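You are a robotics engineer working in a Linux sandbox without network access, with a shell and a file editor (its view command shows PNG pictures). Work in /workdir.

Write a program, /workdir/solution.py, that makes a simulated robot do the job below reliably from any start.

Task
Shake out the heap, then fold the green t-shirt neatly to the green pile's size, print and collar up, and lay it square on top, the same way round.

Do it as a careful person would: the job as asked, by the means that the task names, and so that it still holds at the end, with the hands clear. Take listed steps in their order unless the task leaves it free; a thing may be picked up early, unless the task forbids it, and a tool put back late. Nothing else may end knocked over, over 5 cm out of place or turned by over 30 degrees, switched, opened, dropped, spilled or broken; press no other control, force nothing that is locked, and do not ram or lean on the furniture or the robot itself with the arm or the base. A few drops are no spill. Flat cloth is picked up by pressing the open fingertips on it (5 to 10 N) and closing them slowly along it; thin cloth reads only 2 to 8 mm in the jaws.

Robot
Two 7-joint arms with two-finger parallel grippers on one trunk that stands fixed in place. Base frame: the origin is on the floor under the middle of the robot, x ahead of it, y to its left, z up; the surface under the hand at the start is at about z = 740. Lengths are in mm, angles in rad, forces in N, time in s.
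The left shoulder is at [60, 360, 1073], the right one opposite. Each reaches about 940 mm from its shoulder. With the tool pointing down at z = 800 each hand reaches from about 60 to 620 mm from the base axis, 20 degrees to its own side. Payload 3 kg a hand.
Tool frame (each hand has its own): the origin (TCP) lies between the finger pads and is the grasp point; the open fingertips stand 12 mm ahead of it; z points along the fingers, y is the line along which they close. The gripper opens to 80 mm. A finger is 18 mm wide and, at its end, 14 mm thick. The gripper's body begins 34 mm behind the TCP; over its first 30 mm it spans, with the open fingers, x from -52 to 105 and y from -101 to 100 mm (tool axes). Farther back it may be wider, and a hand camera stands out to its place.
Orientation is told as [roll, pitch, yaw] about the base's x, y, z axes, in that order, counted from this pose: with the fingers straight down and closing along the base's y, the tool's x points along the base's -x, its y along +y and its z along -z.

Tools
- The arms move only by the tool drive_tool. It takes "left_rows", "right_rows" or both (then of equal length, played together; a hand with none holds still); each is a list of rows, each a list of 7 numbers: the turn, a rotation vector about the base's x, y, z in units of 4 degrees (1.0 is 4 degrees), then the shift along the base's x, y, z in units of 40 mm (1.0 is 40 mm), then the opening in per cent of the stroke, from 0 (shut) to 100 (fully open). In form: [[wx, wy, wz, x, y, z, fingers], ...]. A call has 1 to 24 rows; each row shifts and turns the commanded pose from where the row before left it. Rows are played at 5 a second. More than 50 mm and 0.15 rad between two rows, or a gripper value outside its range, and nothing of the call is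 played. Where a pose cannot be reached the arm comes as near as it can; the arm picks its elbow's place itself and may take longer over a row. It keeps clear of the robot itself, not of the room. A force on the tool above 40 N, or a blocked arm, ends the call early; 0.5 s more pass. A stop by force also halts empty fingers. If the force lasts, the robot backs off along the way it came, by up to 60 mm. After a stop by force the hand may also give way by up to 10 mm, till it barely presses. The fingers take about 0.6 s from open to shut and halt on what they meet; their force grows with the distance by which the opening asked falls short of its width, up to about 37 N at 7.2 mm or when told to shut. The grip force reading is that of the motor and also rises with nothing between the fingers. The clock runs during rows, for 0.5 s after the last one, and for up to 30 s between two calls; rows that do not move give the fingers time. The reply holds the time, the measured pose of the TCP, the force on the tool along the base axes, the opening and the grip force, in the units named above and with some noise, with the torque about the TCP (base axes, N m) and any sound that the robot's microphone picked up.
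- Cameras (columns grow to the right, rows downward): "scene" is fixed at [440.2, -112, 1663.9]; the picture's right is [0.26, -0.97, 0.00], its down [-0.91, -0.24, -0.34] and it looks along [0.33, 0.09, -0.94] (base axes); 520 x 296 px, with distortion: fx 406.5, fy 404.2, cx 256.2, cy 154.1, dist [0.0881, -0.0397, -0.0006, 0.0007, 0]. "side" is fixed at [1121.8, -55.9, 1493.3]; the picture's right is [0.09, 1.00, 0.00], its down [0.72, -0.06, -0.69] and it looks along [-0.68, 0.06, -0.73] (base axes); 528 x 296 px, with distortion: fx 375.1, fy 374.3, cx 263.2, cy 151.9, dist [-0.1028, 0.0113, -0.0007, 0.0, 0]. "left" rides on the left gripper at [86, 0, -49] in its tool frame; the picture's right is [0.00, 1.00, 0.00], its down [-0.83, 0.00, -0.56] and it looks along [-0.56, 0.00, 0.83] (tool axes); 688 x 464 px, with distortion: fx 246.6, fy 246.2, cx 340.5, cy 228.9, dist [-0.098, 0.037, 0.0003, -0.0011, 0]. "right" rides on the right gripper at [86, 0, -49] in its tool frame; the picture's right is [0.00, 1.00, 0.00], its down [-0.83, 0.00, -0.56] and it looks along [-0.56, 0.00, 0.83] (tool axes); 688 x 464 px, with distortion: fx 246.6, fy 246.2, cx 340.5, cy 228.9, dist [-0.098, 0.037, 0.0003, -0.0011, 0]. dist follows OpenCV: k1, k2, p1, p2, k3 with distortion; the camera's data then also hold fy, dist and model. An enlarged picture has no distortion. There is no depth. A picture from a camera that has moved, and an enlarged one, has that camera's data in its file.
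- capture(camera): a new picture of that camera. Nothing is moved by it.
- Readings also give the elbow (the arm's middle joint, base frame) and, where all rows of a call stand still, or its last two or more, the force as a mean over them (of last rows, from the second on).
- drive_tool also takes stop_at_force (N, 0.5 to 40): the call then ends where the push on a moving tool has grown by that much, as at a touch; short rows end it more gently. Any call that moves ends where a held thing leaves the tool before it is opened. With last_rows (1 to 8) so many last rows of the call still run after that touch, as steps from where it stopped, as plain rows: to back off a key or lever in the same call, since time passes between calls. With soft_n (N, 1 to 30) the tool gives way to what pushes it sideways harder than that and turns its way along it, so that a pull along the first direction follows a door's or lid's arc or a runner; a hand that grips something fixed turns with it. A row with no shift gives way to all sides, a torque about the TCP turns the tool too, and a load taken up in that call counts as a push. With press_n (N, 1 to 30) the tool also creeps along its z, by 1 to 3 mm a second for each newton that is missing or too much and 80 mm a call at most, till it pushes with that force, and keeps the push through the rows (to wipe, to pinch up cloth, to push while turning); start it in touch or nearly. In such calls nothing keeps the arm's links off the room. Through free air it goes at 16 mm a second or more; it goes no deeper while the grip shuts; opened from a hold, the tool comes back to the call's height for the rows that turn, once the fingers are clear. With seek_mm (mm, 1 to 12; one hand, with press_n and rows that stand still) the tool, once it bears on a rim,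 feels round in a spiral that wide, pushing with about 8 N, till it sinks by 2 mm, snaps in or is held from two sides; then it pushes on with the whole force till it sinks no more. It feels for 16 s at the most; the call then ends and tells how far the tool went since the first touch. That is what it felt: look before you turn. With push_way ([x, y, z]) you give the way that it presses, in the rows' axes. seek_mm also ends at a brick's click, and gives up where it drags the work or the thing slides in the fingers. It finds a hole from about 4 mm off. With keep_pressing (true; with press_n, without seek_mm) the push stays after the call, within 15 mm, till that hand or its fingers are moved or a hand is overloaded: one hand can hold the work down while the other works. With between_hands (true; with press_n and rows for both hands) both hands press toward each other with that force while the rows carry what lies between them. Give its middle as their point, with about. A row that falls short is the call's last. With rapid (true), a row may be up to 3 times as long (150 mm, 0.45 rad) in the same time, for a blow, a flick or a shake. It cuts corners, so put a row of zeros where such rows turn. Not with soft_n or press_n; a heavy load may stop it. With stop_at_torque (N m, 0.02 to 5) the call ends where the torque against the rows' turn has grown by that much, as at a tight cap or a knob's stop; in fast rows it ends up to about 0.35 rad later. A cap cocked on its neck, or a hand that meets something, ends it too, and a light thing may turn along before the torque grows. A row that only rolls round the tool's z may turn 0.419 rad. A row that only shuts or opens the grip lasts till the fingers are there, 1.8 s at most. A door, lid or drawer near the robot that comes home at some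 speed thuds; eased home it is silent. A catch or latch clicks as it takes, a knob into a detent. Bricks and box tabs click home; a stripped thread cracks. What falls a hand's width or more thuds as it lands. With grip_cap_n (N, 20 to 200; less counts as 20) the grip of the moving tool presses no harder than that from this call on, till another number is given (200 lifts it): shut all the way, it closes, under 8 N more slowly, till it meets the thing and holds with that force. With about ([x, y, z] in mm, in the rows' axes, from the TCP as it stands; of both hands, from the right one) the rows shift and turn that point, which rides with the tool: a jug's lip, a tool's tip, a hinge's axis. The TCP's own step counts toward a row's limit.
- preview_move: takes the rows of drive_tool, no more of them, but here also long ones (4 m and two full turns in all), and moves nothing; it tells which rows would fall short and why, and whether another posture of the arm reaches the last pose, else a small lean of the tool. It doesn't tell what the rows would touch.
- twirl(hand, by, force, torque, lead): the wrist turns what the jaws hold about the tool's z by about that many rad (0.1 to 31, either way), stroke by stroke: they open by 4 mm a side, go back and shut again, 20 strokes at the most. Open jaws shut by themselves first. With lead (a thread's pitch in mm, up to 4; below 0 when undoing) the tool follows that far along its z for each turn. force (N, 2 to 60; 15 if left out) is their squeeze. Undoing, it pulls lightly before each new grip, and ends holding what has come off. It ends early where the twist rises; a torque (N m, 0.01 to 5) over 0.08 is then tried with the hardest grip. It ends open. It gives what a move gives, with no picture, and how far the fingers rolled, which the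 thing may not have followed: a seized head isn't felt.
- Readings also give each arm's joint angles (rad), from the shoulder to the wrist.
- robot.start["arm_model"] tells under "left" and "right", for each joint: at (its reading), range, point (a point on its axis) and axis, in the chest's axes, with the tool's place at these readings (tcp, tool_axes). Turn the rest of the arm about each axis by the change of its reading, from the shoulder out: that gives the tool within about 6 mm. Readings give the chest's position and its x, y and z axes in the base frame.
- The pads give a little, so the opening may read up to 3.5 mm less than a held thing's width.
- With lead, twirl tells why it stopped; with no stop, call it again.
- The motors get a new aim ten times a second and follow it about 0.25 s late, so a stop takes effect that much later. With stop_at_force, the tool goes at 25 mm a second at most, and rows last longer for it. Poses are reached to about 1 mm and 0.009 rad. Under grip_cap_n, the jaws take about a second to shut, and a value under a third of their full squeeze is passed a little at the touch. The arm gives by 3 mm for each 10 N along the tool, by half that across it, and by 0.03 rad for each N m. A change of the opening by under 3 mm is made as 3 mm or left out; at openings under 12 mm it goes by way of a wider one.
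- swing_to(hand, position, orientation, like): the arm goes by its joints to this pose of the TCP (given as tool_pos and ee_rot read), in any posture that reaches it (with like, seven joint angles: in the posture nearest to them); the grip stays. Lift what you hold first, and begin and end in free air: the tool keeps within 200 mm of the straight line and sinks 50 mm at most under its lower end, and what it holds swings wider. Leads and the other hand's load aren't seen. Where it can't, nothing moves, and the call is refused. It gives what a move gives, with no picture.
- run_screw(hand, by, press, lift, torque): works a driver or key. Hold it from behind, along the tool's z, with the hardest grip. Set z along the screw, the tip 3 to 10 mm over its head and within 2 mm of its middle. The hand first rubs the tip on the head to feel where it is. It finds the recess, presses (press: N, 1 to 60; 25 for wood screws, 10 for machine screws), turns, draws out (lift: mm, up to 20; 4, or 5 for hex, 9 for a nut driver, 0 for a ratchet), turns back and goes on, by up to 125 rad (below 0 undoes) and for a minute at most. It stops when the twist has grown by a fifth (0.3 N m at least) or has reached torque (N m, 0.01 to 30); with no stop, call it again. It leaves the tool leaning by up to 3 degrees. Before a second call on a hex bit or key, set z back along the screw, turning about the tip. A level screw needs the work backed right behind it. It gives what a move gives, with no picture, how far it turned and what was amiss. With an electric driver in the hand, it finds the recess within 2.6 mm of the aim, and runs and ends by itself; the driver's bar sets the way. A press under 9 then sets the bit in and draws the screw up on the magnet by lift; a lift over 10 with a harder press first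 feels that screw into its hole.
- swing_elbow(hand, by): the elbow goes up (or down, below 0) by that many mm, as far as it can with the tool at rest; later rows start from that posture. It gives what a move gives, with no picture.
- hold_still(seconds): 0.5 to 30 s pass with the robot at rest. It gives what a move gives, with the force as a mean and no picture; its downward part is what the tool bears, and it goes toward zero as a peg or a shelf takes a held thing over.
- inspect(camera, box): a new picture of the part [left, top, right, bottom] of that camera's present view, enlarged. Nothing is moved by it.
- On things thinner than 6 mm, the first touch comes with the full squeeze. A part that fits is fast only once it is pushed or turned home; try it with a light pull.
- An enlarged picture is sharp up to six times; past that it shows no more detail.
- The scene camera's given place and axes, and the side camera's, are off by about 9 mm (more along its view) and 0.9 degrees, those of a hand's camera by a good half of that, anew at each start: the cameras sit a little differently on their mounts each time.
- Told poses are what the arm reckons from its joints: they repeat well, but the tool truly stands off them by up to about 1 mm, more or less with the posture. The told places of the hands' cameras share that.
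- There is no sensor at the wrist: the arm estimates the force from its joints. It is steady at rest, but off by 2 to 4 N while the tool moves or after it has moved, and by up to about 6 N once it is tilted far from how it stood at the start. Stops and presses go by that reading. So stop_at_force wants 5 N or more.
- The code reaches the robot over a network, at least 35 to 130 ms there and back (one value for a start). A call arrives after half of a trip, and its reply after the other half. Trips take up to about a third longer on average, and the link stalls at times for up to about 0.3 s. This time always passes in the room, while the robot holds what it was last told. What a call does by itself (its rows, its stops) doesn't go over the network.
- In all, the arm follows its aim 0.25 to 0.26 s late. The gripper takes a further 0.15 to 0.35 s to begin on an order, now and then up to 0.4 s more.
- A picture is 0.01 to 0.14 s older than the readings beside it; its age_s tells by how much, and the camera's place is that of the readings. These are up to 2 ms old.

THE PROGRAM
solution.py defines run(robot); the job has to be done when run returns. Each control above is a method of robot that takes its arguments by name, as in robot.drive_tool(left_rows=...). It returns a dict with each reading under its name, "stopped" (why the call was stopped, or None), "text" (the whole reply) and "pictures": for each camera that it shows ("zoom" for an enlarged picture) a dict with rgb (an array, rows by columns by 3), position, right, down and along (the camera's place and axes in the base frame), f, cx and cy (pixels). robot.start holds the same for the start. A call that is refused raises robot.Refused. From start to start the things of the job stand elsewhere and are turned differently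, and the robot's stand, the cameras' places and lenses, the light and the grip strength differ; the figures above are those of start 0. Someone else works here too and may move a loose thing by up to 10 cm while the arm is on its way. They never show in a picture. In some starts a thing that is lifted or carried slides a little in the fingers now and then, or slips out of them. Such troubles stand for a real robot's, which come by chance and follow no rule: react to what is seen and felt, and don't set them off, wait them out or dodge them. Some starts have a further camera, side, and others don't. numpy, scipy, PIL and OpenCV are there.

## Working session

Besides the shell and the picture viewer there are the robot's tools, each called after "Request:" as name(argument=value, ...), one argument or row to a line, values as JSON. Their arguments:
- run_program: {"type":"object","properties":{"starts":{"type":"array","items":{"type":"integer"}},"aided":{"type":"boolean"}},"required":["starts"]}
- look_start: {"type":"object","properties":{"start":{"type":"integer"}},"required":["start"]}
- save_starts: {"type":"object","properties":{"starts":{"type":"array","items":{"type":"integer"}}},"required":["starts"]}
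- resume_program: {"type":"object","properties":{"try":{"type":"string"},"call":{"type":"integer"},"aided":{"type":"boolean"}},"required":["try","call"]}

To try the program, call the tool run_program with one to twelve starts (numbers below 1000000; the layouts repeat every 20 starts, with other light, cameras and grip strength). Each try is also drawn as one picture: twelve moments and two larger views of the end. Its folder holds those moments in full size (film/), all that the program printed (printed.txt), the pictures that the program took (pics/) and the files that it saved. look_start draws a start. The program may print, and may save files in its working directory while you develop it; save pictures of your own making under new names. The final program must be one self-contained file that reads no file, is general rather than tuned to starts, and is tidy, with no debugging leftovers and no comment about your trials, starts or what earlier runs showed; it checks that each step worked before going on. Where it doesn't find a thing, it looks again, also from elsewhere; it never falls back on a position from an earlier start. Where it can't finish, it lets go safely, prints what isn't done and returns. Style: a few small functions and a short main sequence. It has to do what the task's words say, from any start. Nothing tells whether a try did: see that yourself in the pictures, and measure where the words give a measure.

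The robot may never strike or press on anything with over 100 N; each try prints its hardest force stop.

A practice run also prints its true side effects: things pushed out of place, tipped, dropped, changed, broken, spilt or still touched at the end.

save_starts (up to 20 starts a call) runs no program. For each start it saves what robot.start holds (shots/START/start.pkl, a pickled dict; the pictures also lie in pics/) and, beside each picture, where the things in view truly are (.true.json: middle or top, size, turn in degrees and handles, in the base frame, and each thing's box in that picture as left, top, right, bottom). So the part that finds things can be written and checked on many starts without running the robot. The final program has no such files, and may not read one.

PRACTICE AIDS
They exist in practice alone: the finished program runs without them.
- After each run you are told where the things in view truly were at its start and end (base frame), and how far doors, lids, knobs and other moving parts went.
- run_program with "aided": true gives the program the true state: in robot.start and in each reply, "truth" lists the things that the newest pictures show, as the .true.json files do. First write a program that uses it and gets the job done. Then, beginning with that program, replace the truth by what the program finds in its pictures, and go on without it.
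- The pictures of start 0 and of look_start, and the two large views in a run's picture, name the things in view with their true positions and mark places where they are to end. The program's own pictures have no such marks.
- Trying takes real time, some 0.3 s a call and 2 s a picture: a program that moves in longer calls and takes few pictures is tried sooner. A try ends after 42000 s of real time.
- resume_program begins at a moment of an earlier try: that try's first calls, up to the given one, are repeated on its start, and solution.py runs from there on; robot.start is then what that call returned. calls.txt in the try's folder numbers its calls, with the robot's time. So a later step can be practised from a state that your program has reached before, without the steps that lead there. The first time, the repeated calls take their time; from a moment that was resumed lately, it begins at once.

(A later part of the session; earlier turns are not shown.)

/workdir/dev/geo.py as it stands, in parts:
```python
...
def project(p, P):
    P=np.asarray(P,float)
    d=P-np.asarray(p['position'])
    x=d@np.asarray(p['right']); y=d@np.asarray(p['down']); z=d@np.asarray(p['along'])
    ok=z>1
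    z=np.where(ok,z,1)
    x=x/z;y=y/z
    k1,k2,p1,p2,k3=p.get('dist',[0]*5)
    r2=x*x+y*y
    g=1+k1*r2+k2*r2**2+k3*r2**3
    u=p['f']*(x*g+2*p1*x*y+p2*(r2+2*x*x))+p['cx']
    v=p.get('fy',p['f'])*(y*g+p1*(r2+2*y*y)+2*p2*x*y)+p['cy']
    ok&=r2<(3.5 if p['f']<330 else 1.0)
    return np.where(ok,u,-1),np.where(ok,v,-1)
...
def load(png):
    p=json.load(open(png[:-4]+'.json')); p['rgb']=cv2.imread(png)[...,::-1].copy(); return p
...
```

View /workdir/dev/v.png

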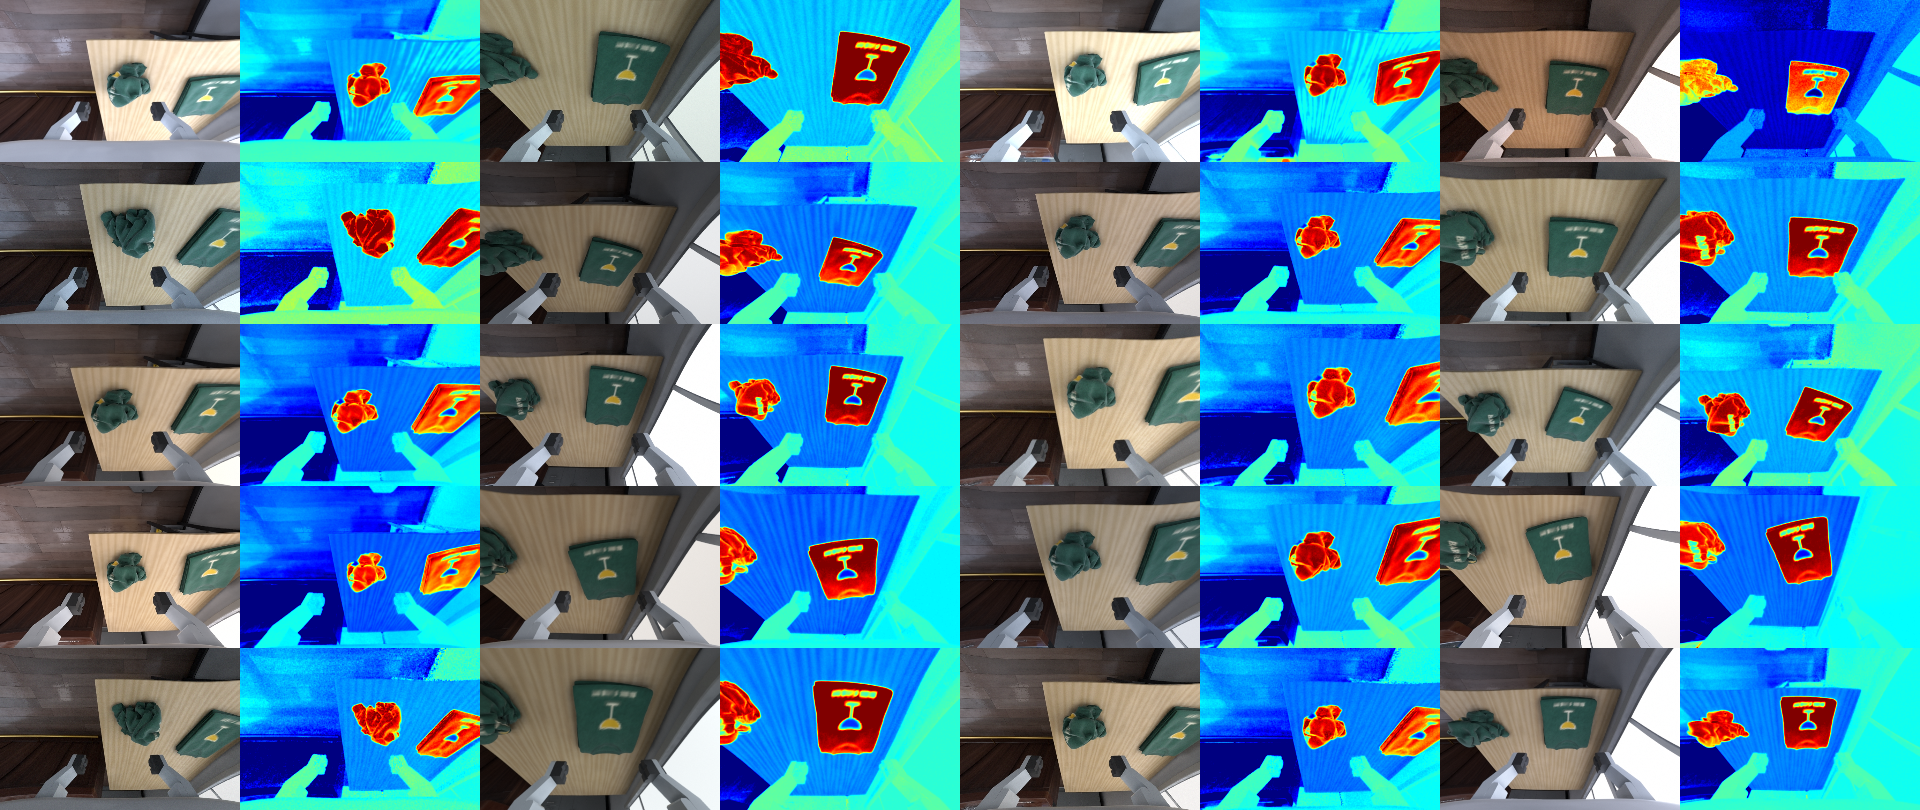

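```bash
cd /workdir; mkdir -p src; cat > src/a_vision.py <<'E'
"""Shake out a heaped t-shirt, fold it and lay it square on its pile."""
import cv2
import numpy as np
from scipy import ndimage, optimize
from scipy.spatial.transform import Rotation as Rot

HANDS = ("left", "right")
TABLE, PILE_TOP = 740.0, 779.0
CELL, ORIGIN = 2.0, np.array([330.0, -560.0])   # the top-down map: mm a cell, and its corner
GRID = ORIGIN + CELL * np.stack(np.mgrid[:410, :560], -1)

# Outlines as (ahead, left) in mm with the collar ahead, running anticlockwise.
SHOULDERS = [(-67, -200), (0, -75), (-22, -45), (-30, 0), (-22, 45), (0, 75), (-67, 200)]
FOLDED = [(-186, 0), (-186, -141), (155, -141), (180, -70), (160, -40), (155, 0),
          (160, 40), (180, 70), (155, 141), (-186, 141), (-186, 0)]


# ---------------------------------------------------------------- seeing

def way(angle):
    return np.array([np.cos(np.radians(angle)), np.sin(np.radians(angle))])


def on(pose, ahead, left):
    """The table point that lies so far ahead and to the left of a pose (x, y, heading)."""
    return pose[:2] + np.multiply.outer(ahead, way(pose[2])) + np.multiply.outer(left, way(pose[2] + 90))


def within(pose, points):
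    """How far ahead and to the left of a pose these table points lie."""
    return (points - pose[:2]) @ way(pose[2]), (points - pose[:2]) @ way(pose[2] + 90)


def colours(picture):
    """Green and yellow pixels of a hand camera's picture, balanced on the grey gripper at its foot."""
    rgb = cv2.GaussianBlur(np.float32(picture["rgb"]), (0, 0), 0.7)
    grey = np.median(rgb[-12:, 200:-200].reshape(-1, 3), 0)
    r, g, b = np.moveaxis(rgb * grey.mean() / grey, 2, 0)
    return (g - r) / (g + r + 20) > 0.055, (g - b) / (g + b + 20) > 0.25


def sample(picture, image, points):
    """What an image that belongs to this picture shows at these base-frame points."""
    d = points - picture["position"]
    depth = np.maximum(d @ picture["along"], 1)
    x, y = d @ picture["right"] / depth, d @ picture["down"] / depth
    k1, k2, p1, p2, k3 = picture["dist"]
    r2 = x * x + y * y
    gain = 1 + r2 * (k1 + r2 * (k2 + r2 * k3))
    u = picture["f"] * (x * gain + 2 * p1 * x * y + p2 * (r2 + 2 * x * x)) + picture["cx"]
    v = picture["fy"] * (y * gain + 2 * p2 * x * y + p1 * (r2 + 2 * y * y)) + picture["cy"]
    return cv2.remap(np.float32(image), np.float32(np.where(r2 < 3.5, u, -9)), np.float32(v), cv2.INTER_LINEAR)


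def from_above(picture, height):
    """Top-down maps of the cloth and of the print's yellow, for things at this height."""
    points = np.dstack([GRID, np.full(GRID.shape[:2], height)])
    green, yellow = (sample(picture, mask, points) > 0.5 for mask in colours(picture))
    green = ndimage.binary_opening(green, iterations=2)
    cloth = ndimage.binary_fill_holes(green)
    return cloth, ndimage.binary_opening(yellow & cloth, iterations=2)


def largest(mask):
    labels, count = ndimage.label(mask)
    return labels == 1 + np.argmax(np.bincount(labels.ravel())[1:]) if count else mask


def match(mask, outline, headings):
    """The pose at which the outline best follows an edge of the mask, and how well it does (0 to 1)."""
    inner, outer = [], []
    for a, b in zip(np.array(outline[:-1], float), np.array(outline[1:], float)):
        length = np.linalg.norm(b - a)
        points = a + np.outer(np.arange(2.5, length, 5) / length, b - a)
        inward = np.array([a[1] - b[1], b[0] - a[0]]) / length
        inner, outer = inner + list(points + 5 * inward), outer + list(points - 5 * inward)
    probes, signs = np.array(inner + outer).T, np.repeat([1, -1], len(inner)) / len(inner)
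    soft = cv2.GaussianBlur(np.float32(mask), (0, 0), 2)

    def rough(heading):
        kernel = np.zeros((161, 161), np.float32)
        cells = np.rint(on(np.array([0, 0, heading]), *probes) / (2 * CELL)).astype(int) + 80
        np.add.at(kernel, tuple(cells.T), signs)
        score = cv2.filter2D(soft[::2, ::2], -1, kernel, borderType=cv2.BORDER_CONSTANT)
        return score.max(), *GRID[::2, ::2].reshape(-1, 2)[score.argmax()], heading

    def misfit(pose):
        return -signs @ ndimage.map_coordinates(soft, ((on(pose, *probes) - ORIGIN) / CELL).T, order=1)

    first = np.array(max(map(rough, headings))[1:])
    fine = optimize.minimize(misfit, first, method="Nelder-Mead",
                             options=dict(initial_simplex=first + np.vstack([np.zeros(3), np.diag([3, 3, 1.5])])))
    return fine.x, -fine.fun / 0.79
E
cat > dev/t1.py <<'E'
import sys,pickle,time,json,glob; sys.path[:0]=['/workdir/src','/workdir/dev']
from a_vision import *
from geo import load
def paint(p,z,polys,pts=()):
    rgb=np.uint8(sample(p,p['rgb'],np.dstack([GRID,np.full(GRID.shape[:2],z)]))).copy()
    c,y=from_above(p,z)
    rgb[c^ndimage.binary_erosion(c)]=(0,0,255); rgb[y^ndimage.binary_erosion(y)]=(255,0,255)
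    for pose,o in polys:
        q=(on(pose,*np.array(o,float).T)-ORIGIN)/CELL
        cv2.polylines(rgb,[np.int32(np.rint(q[:,::-1]))],False,(255,0,0),1)
    for q in pts: cv2.circle(rgb,tuple(np.int32((np.array(q[:2])-ORIGIN)/CELL)[::-1].tolist()),3,(255,255,0),1)
    return rgb[::-1,::-1]
def sheet(ims,n=3):
    while len(ims)%n: ims.append(np.zeros_like(ims[0]))
    cv2.imwrite('/workdir/dev/v.png',np.vstack([np.hstack(ims[i:i+n]) for i in range(0,len(ims),n)])[...,::-1])
def last(run,cam,k=-1): 
    p=load(sorted(glob.glob(f'/workdir/runs/{run}/pics/*_{cam}.png'))[k]); return p
if __name__=='__main__':
    ims=[]
    for i in range(20):
        s=pickle.load(open(f'shots/{i}/start.pkl','rb')); p=s['pictures']['left']
        t=[x for x in json.load(open(f'shots/{i}/pics/000_left.true.json'))['things'] if 'folded' in x['name']]; t.sort(key=lambda x:-x['centre'][2])
        t0=time.time(); c,y=from_above(p,PILE_TOP); pose,q=match(c,FOLDED,range(-60,61,4))
        print(i,np.round(pose-[*t[0]['centre'][:2],t[0]['yaw']+90]),round(q,2),y.sum()*4,round(time.time()-t0,2))
        if i in(3,9): ims.append(paint(p,PILE_TOP,[(pose,FOLDED)]))
    for r in ('018_start2','018_start11'):
        p=last(r,'right'); c,y=from_above(p,TABLE+3); pose,q=match(c,SHOULDERS,range(0,360,4)); print(r,np.round(pose),q); ims.append(paint(p,TABLE+3,[(pose,SHOULDERS)]))
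        p=last(r,'left'); c,y=from_above(p,PILE_TOP); pose,q=match(c,FOLDED,range(-60,61,4)); print(r,np.round(pose),q); ims.append(paint(p,PILE_TOP,[(pose,FOLDED)]))
    sheet(ims)
E
python3 dev/t1.py
```

```text
0 [-13.  12.  -2.] 0.39 1884 0.22
1 [ 1. -8. -3.] 0.52 1952 0.19
2 [-4.  1. -3.] 0.45 1932 0.2
3 [-9. -2. -3.] 0.52 2028 0.19
4 [-12.  -7.  -1.] 0.67 1968 0.19
5 [-22.  -4.  -1.] 0.66 1960 0.19
6 [-5.  2. -4.] 0.42 1904 0.19
7 [-4.  3. -3.] 0.5 1892 0.19
8 [-9.  4. -3.] 0.53 1960 0.19
9 [-4.  1. -2.] 0.61 2068 0.18
10 [-7.  6. -2.] 0.47 2040 0.19
11 [-9. -1. -1.] 0.59 1904 0.18
12 [-16.   5.  -1.] 0.66 2040 0.18
13 [-14.  10.  -3.] 0.41 1972 0.18
14 [-14.   3.  -2.] 0.41 1960 0.19
15 [-5.  5. -3.] 0.55 2028 0.18Traceback (most recent call last):
  File "/workdir/dev/t1.py", line 24, in <module>
    print(i,np.round(pose-[*t[0]['centre'][:2],t[0]['yaw']+90]),round(q,2),y.sum()*4,round(time.time()-t0,2))
                            ~^^^
IndexError: list index out of range
```

```bash
cd /workdir; head -c 400 shots/16/pics/000_left.true.json | tr -d ' \n'; echo; sed -i 's/for i in range(20):/for i in (3,9):/' dev/t1.py; python3 dev/t1.py
```

```text
{"time_s":0.0,"things":[{"name":"greent-shirt","centre":[682.0,-187.0,784.0],"corners":[[790.0,-259.0,750.0],[745.0,-112.0,801.0],[592.0,-117.0,743.0],[616.0,-332.0,747.0]],"top_z":884.0,"own_corners":[[588.0,-195.0,743.0],[692.0,-169.0,742.0],[601.0,-313.0,752.0],[613.0,-128.0,741.0]],"lies_open":0.12,"neck":[791.0,-219.0,744.0],"box":[56,204,202,32
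3 [-9. -2. -3.] 0.52 2028 0.21
9 [-4.  1. -2.] 0.61 2068 0.19
018_start2 [ 709. -396.  246.] 0.6121944622442093
018_start2 [612. 220.  27.] 0.4238200374404102
018_start11 [ 630. -289.  226.] 0.843276592220423
018_start11 [516. 417.   2.] 0.5288889653096007
```

View /workdir/dev/v.png

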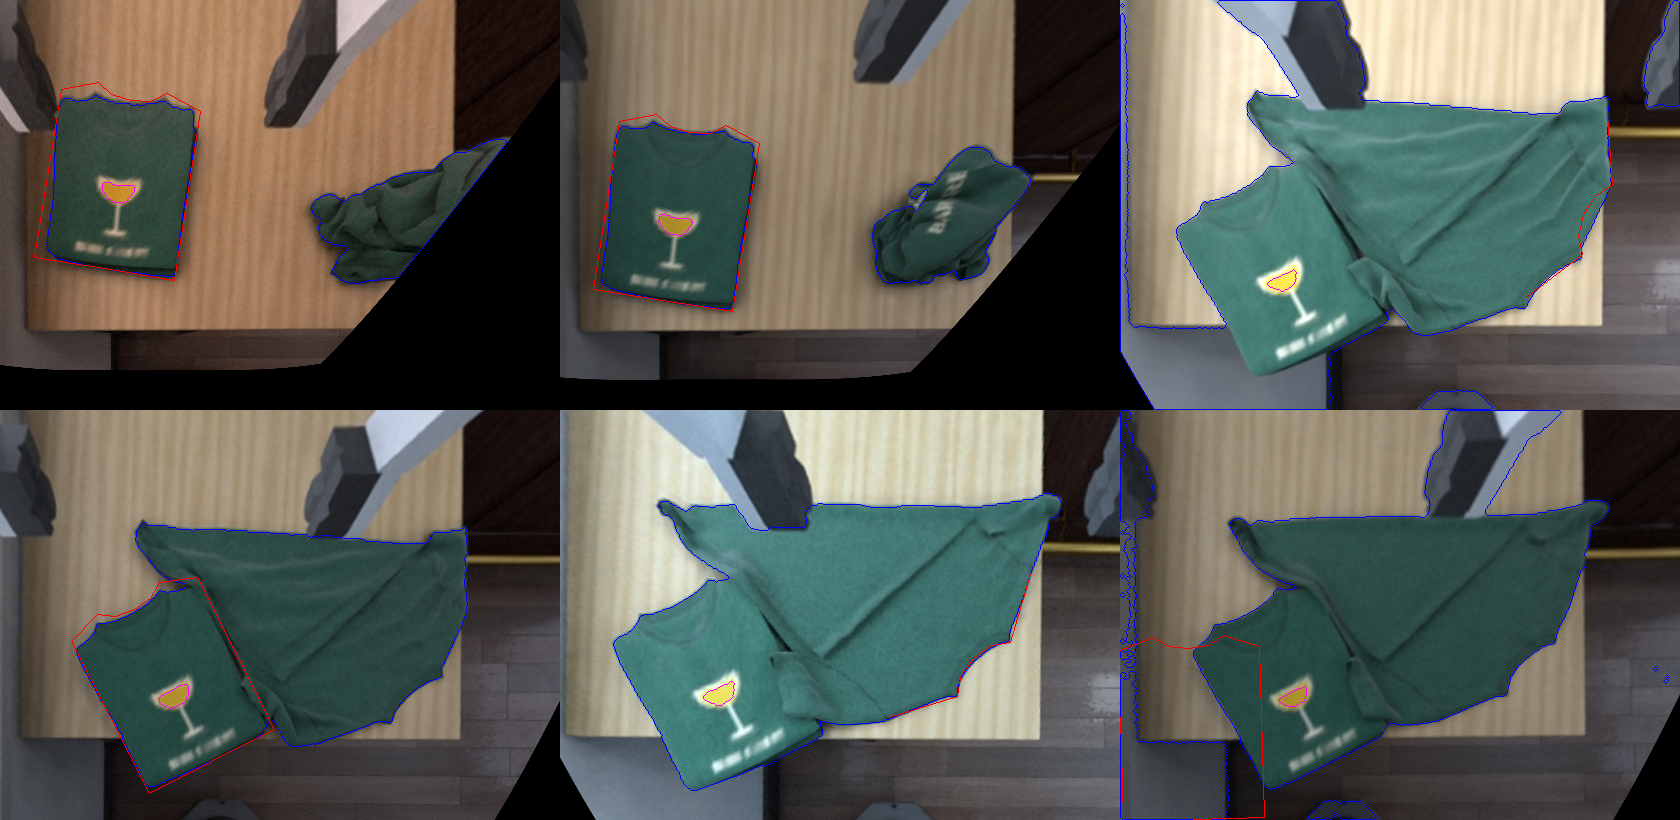

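```bash
cd /workdir; ls; ls dev src runs; cat dev/base.py; cat dev/mk.sh
```

```text
dev
pics
runs
shots
solution.py
src
start0
dev:
base.py
e1.py
e10.py
e11.py
e12.py
e2.py
e3.py
e4.py
e5.py
e6.py
e7.py
e8.py
e9.py
geo.py
kin.py
m.py
m_left.png
m_right.png
m_scene.png
m_side.png
mk.sh
mont.py
o.png
p0.py
p1.py
p2.py
seg.py
show.py
t1.py
v.png
v2.png

runs:
002_start1
003_start1
004_start1
004_start2
004_start4
004_start7
005_start0
005_start1
005_start10
005_start11
005_start14
005_start16
005_start2
005_start3
005_start4
005_start5
005_start7
005_start9
006_start2
007_start0
008_start0
009_start2
010_start2
011_start2
012_start2
013_start2
014_start2
015_start10
015_start14
015_start8
016_start0
016_start1
016_start2
016_start3
017_start11
017_start14
017_start18
017_start5
018_start11
018_start2
019_start11
020_start11
021_start2

src:
a_vision.py
import time
import cv2
import numpy as np
from scipy.spatial.transform import Rotation as Rot

DOWN = np.diag([-1.0, 1.0, -1.0])
HANDS = ("left", "right")
TABLE = 740.0
T0 = time.time()

def rpy(roll=0, pitch=0, yaw=0):
    return Rot.from_euler("xyz", [roll, pitch, yaw], degrees=True).as_matrix() @ DOWN

def frame(z, y):
    z = np.array(z, float); z /= np.linalg.norm(z)
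    y = np.array(y, float); y -= z * (y @ z); y /= np.linalg.norm(y)
    return np.column_stack([np.cross(y, z), y, z])

def aim(heading=0, tilt=0, spin=0):
    """Fingers leaning by tilt toward heading, rolled by spin; as a tuple so that it can be blended."""
    return Rot.from_euler("ZYZ", [heading, -tilt, spin], degrees=True).as_matrix() @ DOWN

class Bot:
    def __init__(self, robot):
        self.robot = robot
        self.now = dict(robot.start)
        self.grip = {h: (0.0 if self.now[h + "_width"] < 15 else min(80, self.now[h + "_width"])) for h in HANDS}
    def take(self, r):
        self.now.update(r)
        return r
    def pos(self, h): return np.array(self.now[h + "_tool_pos"], float)
    def rot(self, h): return Rot.from_euler("xyz", self.now[h + "_ee_rot"]).as_matrix() @ DOWN
    def width(self, h): return self.now[h + "_width"]
    def play(self, paths, **opt):
        """paths: hand -> list of (pos, rot, grip mm), one a row"""
        n = len(next(iter(paths.values())))
        for k in range(0, n, 24):
            args = {}
            for h, path in paths.items():
                p, R = (self.pos(h), self.rot(h)) if k == 0 else path[k - 1][:2]
                rows = []
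                for q, S, g in path[k:k + 24]:
                    w = Rot.from_matrix(S @ R.T).as_rotvec(degrees=True) / 4
                    rows.append([float(v) for v in (*w, *((np.array(q) - p) / 40), min(100, g / 0.8))])
                    p, R = np.array(q, float), S
                    self.grip[h] = g
                args[h + "_rows"] = rows
            big = max(max(np.linalg.norm(r[:3]) * np.radians(4) / 0.149, np.linalg.norm(r[3:6]) * 40 / 49.9) for rows in args.values() for r in rows)
            r = self.take(self.robot.drive_tool(**args, **opt, **({"rapid": True} if big > 1 else {})))
            if r["stopped"]:
                print("stopped:", r["stopped"])
                break
        return r
    def go(self, speed=240, hold=0, opt={}, ease=True, **routes):
        """routes: hand=[(pos, rot, grip), ...] waypoints of equal number; None keeps."""
        keys = {}
        for h, route in routes.items():
            route = [route] if isinstance(route, tuple) else route
            ks = [(self.pos(h), self.rot(h), self.grip[h])]
            for w in route:
                w = tuple(w) + (None,) * (3 - len(w))
                ks.append(tuple(ks[-1][i] if w[i] is None else (np.array(w[i], float) if i < 2 else w[i]) for i in range(3)))
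            keys[h] = ks
        m = max(len(k) for k in keys.values())
        for k in keys.values(): k += [k[-1]] * (m - len(k))
        cost = [max(max(np.linalg.norm(k[i + 1][0] - k[i][0]), 330 * Rot.from_matrix(k[i + 1][1] @ k[i][1].T).magnitude(), 1e-3) for k in keys.values()) for i in range(m - 1)]
        edge = np.r_[0, np.cumsum(cost)]
        n = int(np.ceil(edge[-1] / (speed / 5)))
        steps = np.ones(n)
        if ease and speed > 150 and n > 2:
            steps = np.r_[0.5, np.ones(n - 1), 0.5]
        at = np.r_[np.cumsum(steps) / steps.sum() * edge[-1], [edge[-1]] * hold]
        paths = {}
        for h, k in keys.items():
            paths[h] = []
            for s in at:
                i = int(np.clip(np.searchsorted(edge, s) - 1, 0, m - 2))
                u = min(1, (s - edge[i]) / cost[i])
                w = Rot.from_matrix(k[i + 1][1] @ k[i][1].T).as_rotvec()
                paths[h].append((k[i][0] + (k[i + 1][0] - k[i][0]) * u, Rot.from_rotvec(w * u).as_matrix() @ k[i][1], k[i + 1][2]))
        r = self.play(paths, **opt)
        for h, k in keys.items():
            e = np.linalg.norm(self.pos(h) - k[-1][0])
            if e > 6 and not opt: print("  MISS", h, round(e), np.round(k[-1][0]))
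        return r
    def snap(self, *cams):
        out = {}
        for c in cams:
            r = self.take(self.robot.capture(camera=c))
            out[c] = r["pictures"][c]
        return out
    def say(self, tag=""):
        n = self.now
        print(tag, "t=%.1f" % n["time"], "wall=%.0f" % (time.time() - T0), *[f"{h[0]}:{np.round(n[h+'_tool_pos']).astype(int)} w={n[h+'_width']} F={n[h+'_contact_force']}" for h in HANDS], "el", round(n["left_elbow"][1]), flush=True)
    def truth(self, show=True):
        for t in self.now.get("truth", []):
            if t["name"] == "green t-shirt":
                if show: print("   T", *[np.array(c, int) for c in t["own_corners"]], "neck", np.array(t["neck"], int), "open", t["lies_open"], "top", t["top_z"])
                return t

def start_no():
    import os, re
    return int(re.search(r"start(\d+)", os.getcwd()).group(1))

def joints(b):
    print("   q", *[f"{h[0]} {b.now[h+'_joint angles']} el {b.now[h+'_elbow']}" for h in HANDS])

def pinch(b, force=7, z=756, **spots):
    """spots: hand=(xy, R, opening)"""
    b.go(speed=350, **{h: [([*xy[:2], max(z + 90, min(b.pos(h)[2], 900))], R, o), ([*xy[:2], z + 25],)] for h, (xy, R, o) in spots.items()})
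    b.go(speed=120, **{h: ([*xy[:2], z],) for h, (xy, R, o) in spots.items()})
    b.go(hold=1, opt=dict(press_n=force), **{h: (None,) for h in spots})
    b.say("pressed")
    b.go(opt=dict(press_n=force), **{h: (None, None, 0) for h in spots})
    b.say("shut")

def pinch2(b, force=7, **spots):
    """spots: hand=(xyz of the surface, R, opening)"""
    up = lambda p, d: np.array(p, float) + [0, 0, d]
    b.go(speed=350, **{h: [(up(p, 110), R, o), (up(p, 40),)] for h, (p, R, o) in spots.items()})
    b.go(speed=120, **{h: (up(p, 15),) for h, (p, R, o) in spots.items()})
    for _ in range(3):
        b.go(hold=2, opt=dict(press_n=force), **{h: (None,) for h in spots})
        if min(b.now[h + "_contact_force"][2] for h in spots) > force - 2.5: break
    b.go(opt=dict(press_n=force), **{h: (None, None, 0) for h in spots})
    b.say("shut")

def tool(close, lean=0, toward=0):
    """Fingers down, turned by close about the vertical, then leaning by lean toward that heading."""
    return aim(toward, lean, close - toward)

def pose_of(a, A, c, C):
    """Map from the shirt's plane to the table that takes a to A and points c toward C."""
    z = lambda p: complex(p[0], p[1])
    r = (z(C) - z(A)) / (z(c) - z(a)); r /= abs(r)
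    def f(u, w):
        p = z(A) + r * (complex(u, w) - z(a))
        return np.array([p.real, p.imag])
    return f, np.degrees(np.angle(r))

def look(b, *hands):
    b.go(speed=400, **{h: [(b.pos(h) + [0, 0, 90],), ([540, 200 if h == "left" else -200, 1230], aim(0, -15), 80)] for h in hands})
    b.snap(*hands); b.say("look"); return b.truth()

SHOULDER = {"left": np.array([60, 360, 1073.]), "right": np.array([60, -360, 1073.])}
def stretch(h, p, R):
    """Distance from the shoulder to the wrist's middle."""
    z = R[:, 2]; f = np.array(p, float) - 213 * z - SHOULDER[h]
    return np.hypot(f @ z, np.linalg.norm(f - (f @ z) * z) - 88)

def reach(h, p, close):
    """Fingertips level, closing along the turn close, leaning no more than the reach asks for."""
    best = None
    for off in range(0, 91, 10):
        for c in (close + off, close - off):
            for lean in (0, 5, -5, 10, -10, 15, -15, 20, -20, -25, -30):
                R = aim(c, lean); s = stretch(h, p, R)
                if s < 705: return R
                if best is None or s < best[0]: best = s, R
    return best[1]
#!/bin/bash
# build solution.py from dev parts
cd /workdir; cat "$@" > solution.py
```

```bash
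cd /workdir; cat dev/p0.py dev/p1.py dev/p2.py; cat src/a_vision.py; cat dev/show.py
```

```text
def piles(b, tag=""):
    for cam in ("side", "left", "scene"):
        try: b.snap(cam)
        except Exception: continue
        ps = [t for t in b.now["truth"] if t["name"].startswith("folded")]
        if len(ps) == 2: break
    ps.sort(key=lambda t: -t["centre"][2])
    print(tag, [(t["centre"][:2], t["yaw"] + 90) for t in ps])
    return np.array([*ps[0]["centre"][:2], ps[0]["yaw"] + 90])

def on(pose, e, n, z):
    a = np.radians(pose[2])
    return np.array([pose[0] + e * np.cos(a) - n * np.sin(a), pose[1] + e * np.sin(a) + n * np.cos(a), z])

WORK = np.array([600, 225, 28.])

def drag_pile(b, home, work, z0=797):
    def top(p, z):
        return dict(left=(on(p, -10, 60, z), tool(p[2] - 60, 10, p[2] + 30), 30), right=(on(p, -140, -105, z), tool(p[2] + 30, 18, p[2] + 30), 30))
    b.go(speed=300, **top(home, 880))
    b.go(speed=200, **top(home, z0))
    b.go(hold=3, opt=dict(press_n=15, push_way=[0, 0, -1]), left=(None,), right=(None,)); b.say("pressed")
    z = {h: b.pos(h)[2] for h in HANDS}
    ways = [top(home + (work - home) * t, 0) for t in np.linspace(0, 1, 7)[1:]]
    b.go(speed=100, opt=dict(press_n=15, push_way=[0, 0, -1]), **{h: [(w[h][0] + [0, 0, z[h]], *w[h][1:]) for w in ways] for h in HANDS}); b.say("dragged")
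    b.go(speed=300, **{h: (b.pos(h) + [0, 0, 80],) for h in HANDS})

def run(robot):
    b = Bot(robot)
    c = np.array(b.truth()["own_corners"]); mid = np.array(b.truth(False)["centre"])
    drag_pile(b, piles(b, "start"), WORK); piles(b, "work")
    d = (mid - c[2])[:2]; d /= np.linalg.norm(d)
    b.go(speed=400, left=([620, 250, 1000], aim(-50, 25, -30)), right=([*c[2][:2], 950], aim()))
    pinch(b, right=(c[2][:2] + d * 8, aim(), 60))
    b.go(speed=350, right=[([650, -180, 1100], aim(20, 20)), ([620, -60, 1620], aim(25, 60))], hold=2)
    b.snap("left", "right", "side"); b.say("hang"); t = b.truth()
    c = np.array(t["own_corners"])
    low = int(np.argmin(c[:, 2])); L = 1620 - c[low, 2]
    p = b.pos("right")
    p1 = p + [650 - c[low, 0], -20 - c[low, 1], TABLE - c[low, 2]]
    b.go(speed=250, right=[(p1,), (p1 + [0, -260, -230], aim(10, 40))], left=([560, 130, 1050], aim(-40, 0, 0)))
    b.snap("left", "right", "side"); b.say("laid"); t = b.truth()
    c = np.array(t["own_corners"])
    pinch(b, left=(c[low, :2] + [0, -18], aim(-90, 0, 0), 60))
    D = L - 35
    b.go(speed=300, left=[([650, 0, 950], aim(-90, 0)), ([620, 310, 1320], aim(-10, 30, -80))], right=[(None,), ([620, 310 - D, 1320], aim(0, 30))])
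    b.snap("left", "right", "side"); b.say("diag"); b.truth()
    def both(pts, y=310, **k):
        b.go(left=[([x, y, z], aim(-10, tl, -80)) for x, z, tl in pts], right=[([x, y - D, z], aim(0, tl)) for x, z, tl in pts], **k)
    both([(480, 1250, 10), (490, 1170, 10), (800, 890, 20), (925, 800, 32)], speed=250)
    b.snap("side"); b.say("down"); b.truth()
    b.go(left=(None, None, 40), right=(None, None, 40))
    b.go(speed=300, **{h: (b.pos(h) + [-30, 0, 90],) for h in HANDS})
    look(b, "left", "right"); b.snap("side", "scene")

def run(robot):
    b = Bot(robot)
    if start_no() == 11: mid = np.array([632, -284.]); u = np.array([0.738, -0.674]); U = 172
    else: mid = np.array([579, -308.]); u = np.array([0.655, -0.755]); U = 148
    w = np.array([-u[1], u[0]]); W = (U - 75) * 0.54 + 8
    close = np.degrees(np.arctan2(w[1], w[0])) - 90
    spot = lambda s: np.array([*(mid + s * U * u + W * w), TABLE])
    pinch2(b, left=(spot(-1), tool(close), 40), right=(spot(1), tool(close), 40))
    if min(b.width(h) for h in HANDS) < 1: return
    S = np.array([730, -130, 20.])
    def both(pts, half=U + 4, pose=S, **k):
        b.go(**{h: [(on(pose, e, s * half, z), tool(pose[2] - 90, tl * (1 if s < 0 else 0.7), pose[2] - 20)) for e, z, tl in pts] for h, s in (("left", 1), ("right", -1))}, **k)
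    b.go(speed=300, **{h: (b.pos(h) + [0, 0, 200],) for h in HANDS})
    both([(-80, 1470, 35)], speed=350)
    both([(-80, 1400, 35), (-80, 1490, 35), (-80, 1400, 35), (-80, 1490, 35), (-80, 1440, 35)], speed=450, ease=False, hold=2)
    b.snap("side", "scene"); b.say("shaken"); b.truth()
    L = 689 - W
    both([(110, 740 + L + 25, 72)], speed=150, hold=1)
    b.snap("side"); b.say("far"); b.truth()
    both([(105, 740 + L - 5, 70), (-70, 740 + L - 155, 40), (-240, 740 + L - 305, 10)], speed=200)
    b.snap("side", "scene", "left", "right"); b.say("rev"); b.truth()
    both([(180 - W - 35, 790, 20), (180 - W, 762, 22)], speed=200)
    b.say("fin"); joints(b)
    b.go(left=(None, None, 30), right=(None, None, 30))
    b.go(speed=300, **{h: (b.pos(h) + [-20, 0, 90],) for h in HANDS})
    look(b, "left", "right"); b.snap("side", "scene")
"""Shake out a heaped t-shirt, fold it and lay it square on its pile."""
import cv2
import numpy as np
from scipy import ndimage, optimize
from scipy.spatial.transform import Rotation as Rot

HANDS = ("left", "right")
TABLE, PILE_TOP = 740.0, 779.0
CELL, ORIGIN = 2.0, np.array([330.0, -560.0])   # the top-down map: mm a cell, and its corner
GRID = ORIGIN + CELL * np.stack(np.mgrid[:410, :560], -1)

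# Outlines as (ahead, left) in mm with the collar ahead, running anticlockwise.
SHOULDERS = [(-67, -200), (0, -75), (-22, -45), (-30, 0), (-22, 45), (0, 75), (-67, 200)]
FOLDED = [(-186, 0), (-186, -141), (155, -141), (180, -70), (160, -40), (155, 0),
          (160, 40), (180, 70), (155, 141), (-186, 141), (-186, 0)]


# ---------------------------------------------------------------- seeing

def way(angle):
    return np.array([np.cos(np.radians(angle)), np.sin(np.radians(angle))])


def on(pose, ahead, left):
    """The table point that lies so far ahead and to the left of a pose (x, y, heading)."""
    return pose[:2] + np.multiply.outer(ahead, way(pose[2])) + np.multiply.outer(left, way(pose[2] + 90))


def within(pose, points):
    """How far ahead and to the left of a pose these table points lie."""
    return (points - pose[:2]) @ way(pose[2]), (points - pose[:2]) @ way(pose[2] + 90)


def colours(picture):
    """Green and yellow pixels of a hand camera's picture, balanced on the grey gripper at its foot."""
    rgb = cv2.GaussianBlur(np.float32(picture["rgb"]), (0, 0), 0.7)
    grey = np.median(rgb[-12:, 200:-200].reshape(-1, 3), 0)
    r, g, b = np.moveaxis(rgb * grey.mean() / grey, 2, 0)
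    return (g - r) / (g + r + 20) > 0.055, (g - b) / (g + b + 20) > 0.25


def sample(picture, image, points):
    """What an image that belongs to this picture shows at these base-frame points."""
    d = points - picture["position"]
    depth = np.maximum(d @ picture["along"], 1)
    x, y = d @ picture["right"] / depth, d @ picture["down"] / depth
    k1, k2, p1, p2, k3 = picture["dist"]
    r2 = x * x + y * y
    gain = 1 + r2 * (k1 + r2 * (k2 + r2 * k3))
    u = picture["f"] * (x * gain + 2 * p1 * x * y + p2 * (r2 + 2 * x * x)) + picture["cx"]
    v = picture["fy"] * (y * gain + 2 * p2 * x * y + p1 * (r2 + 2 * y * y)) + picture["cy"]
    return cv2.remap(np.float32(image), np.float32(np.where(r2 < 3.5, u, -9)), np.float32(v), cv2.INTER_LINEAR)


def from_above(picture, height):
    """Top-down maps of the cloth and of the print's yellow, for things at this height."""
    points = np.dstack([GRID, np.full(GRID.shape[:2], height)])
    green, yellow = (sample(picture, mask, points) > 0.5 for mask in colours(picture))
    green = ndimage.binary_opening(green, iterations=2)
    cloth = ndimage.binary_fill_holes(green)
    return cloth, ndimage.binary_opening(yellow & cloth, iterations=2)


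def largest(mask):
    labels, count = ndimage.label(mask)
    return labels == 1 + np.argmax(np.bincount(labels.ravel())[1:]) if count else mask


def match(mask, outline, headings):
    """The pose at which the outline best follows an edge of the mask, and how well it does (0 to 1)."""
    inner, outer = [], []
    for a, b in zip(np.array(outline[:-1], float), np.array(outline[1:], float)):
        length = np.linalg.norm(b - a)
        points = a + np.outer(np.arange(2.5, length, 5) / length, b - a)
        inward = np.array([a[1] - b[1], b[0] - a[0]]) / length
        inner, outer = inner + list(points + 5 * inward), outer + list(points - 5 * inward)
    probes, signs = np.array(inner + outer).T, np.repeat([1, -1], len(inner)) / len(inner)
    soft = cv2.GaussianBlur(np.float32(mask), (0, 0), 2)

    def rough(heading):
        kernel = np.zeros((161, 161), np.float32)
        cells = np.rint(on(np.array([0, 0, heading]), *probes) / (2 * CELL)).astype(int) + 80
        np.add.at(kernel, tuple(cells.T), signs)
        score = cv2.filter2D(soft[::2, ::2], -1, kernel, borderType=cv2.BORDER_CONSTANT)
        return score.max(), *GRID[::2, ::2].reshape(-1, 2)[score.argmax()], heading

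    def misfit(pose):
        return -signs @ ndimage.map_coordinates(soft, ((on(pose, *probes) - ORIGIN) / CELL).T, order=1)

    first = np.array(max(map(rough, headings))[1:])
    fine = optimize.minimize(misfit, first, method="Nelder-Mead",
                             options=dict(initial_simplex=first + np.vstack([np.zeros(3), np.diag([3, 3, 1.5])])))
    return fine.x, -fine.fun / 0.79
# show.py run  spec...   spec = cam:index[:o]  (o = rectified)
import sys; sys.path.insert(0,'/workdir/dev')
from geo import *
run=sys.argv[1]; ims=[]
for s in sys.argv[2:]:
    a=s.split(':'); r=run
    if len(a)>3: r=a[3]
    fs=sorted(glob.glob(f'/workdir/runs/{r}/pics/*_{a[0]}.png')); p=load(fs[int(a[1])])
    if len(a)>2 and a[2]:
        z=742 if a[2]=='o' else float(a[2])
        im=grid(ortho(p,z,420,1100,-480,540,1.6),420,1100,-480,540,1.6)
    else: im=cv2.resize(p['rgb'],(638,int(638*p['rgb'].shape[0]/p['rgb'].shape[1])),interpolation=cv2.INTER_CUBIC)
    c=np.zeros((430,640,3),np.uint8); c[:im.shape[0],:im.shape[1]]=im[:430,:640]
    cv2.putText(c,r+' '+fs[int(a[1])].split('/')[-1],(200,424),0,0.45,(255,0,0),1); ims.append(c)
n=2 if len(ims) in (2,4) else min(3,len(ims))
while len(ims)%n: ims.append(np.zeros_like(ims[0]))
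cv2.imwrite('/workdir/dev/v.png',np.vstack([np.hstack(ims[i:i+n]) for i in range(0,len(ims),n)])[...,::-1])
```

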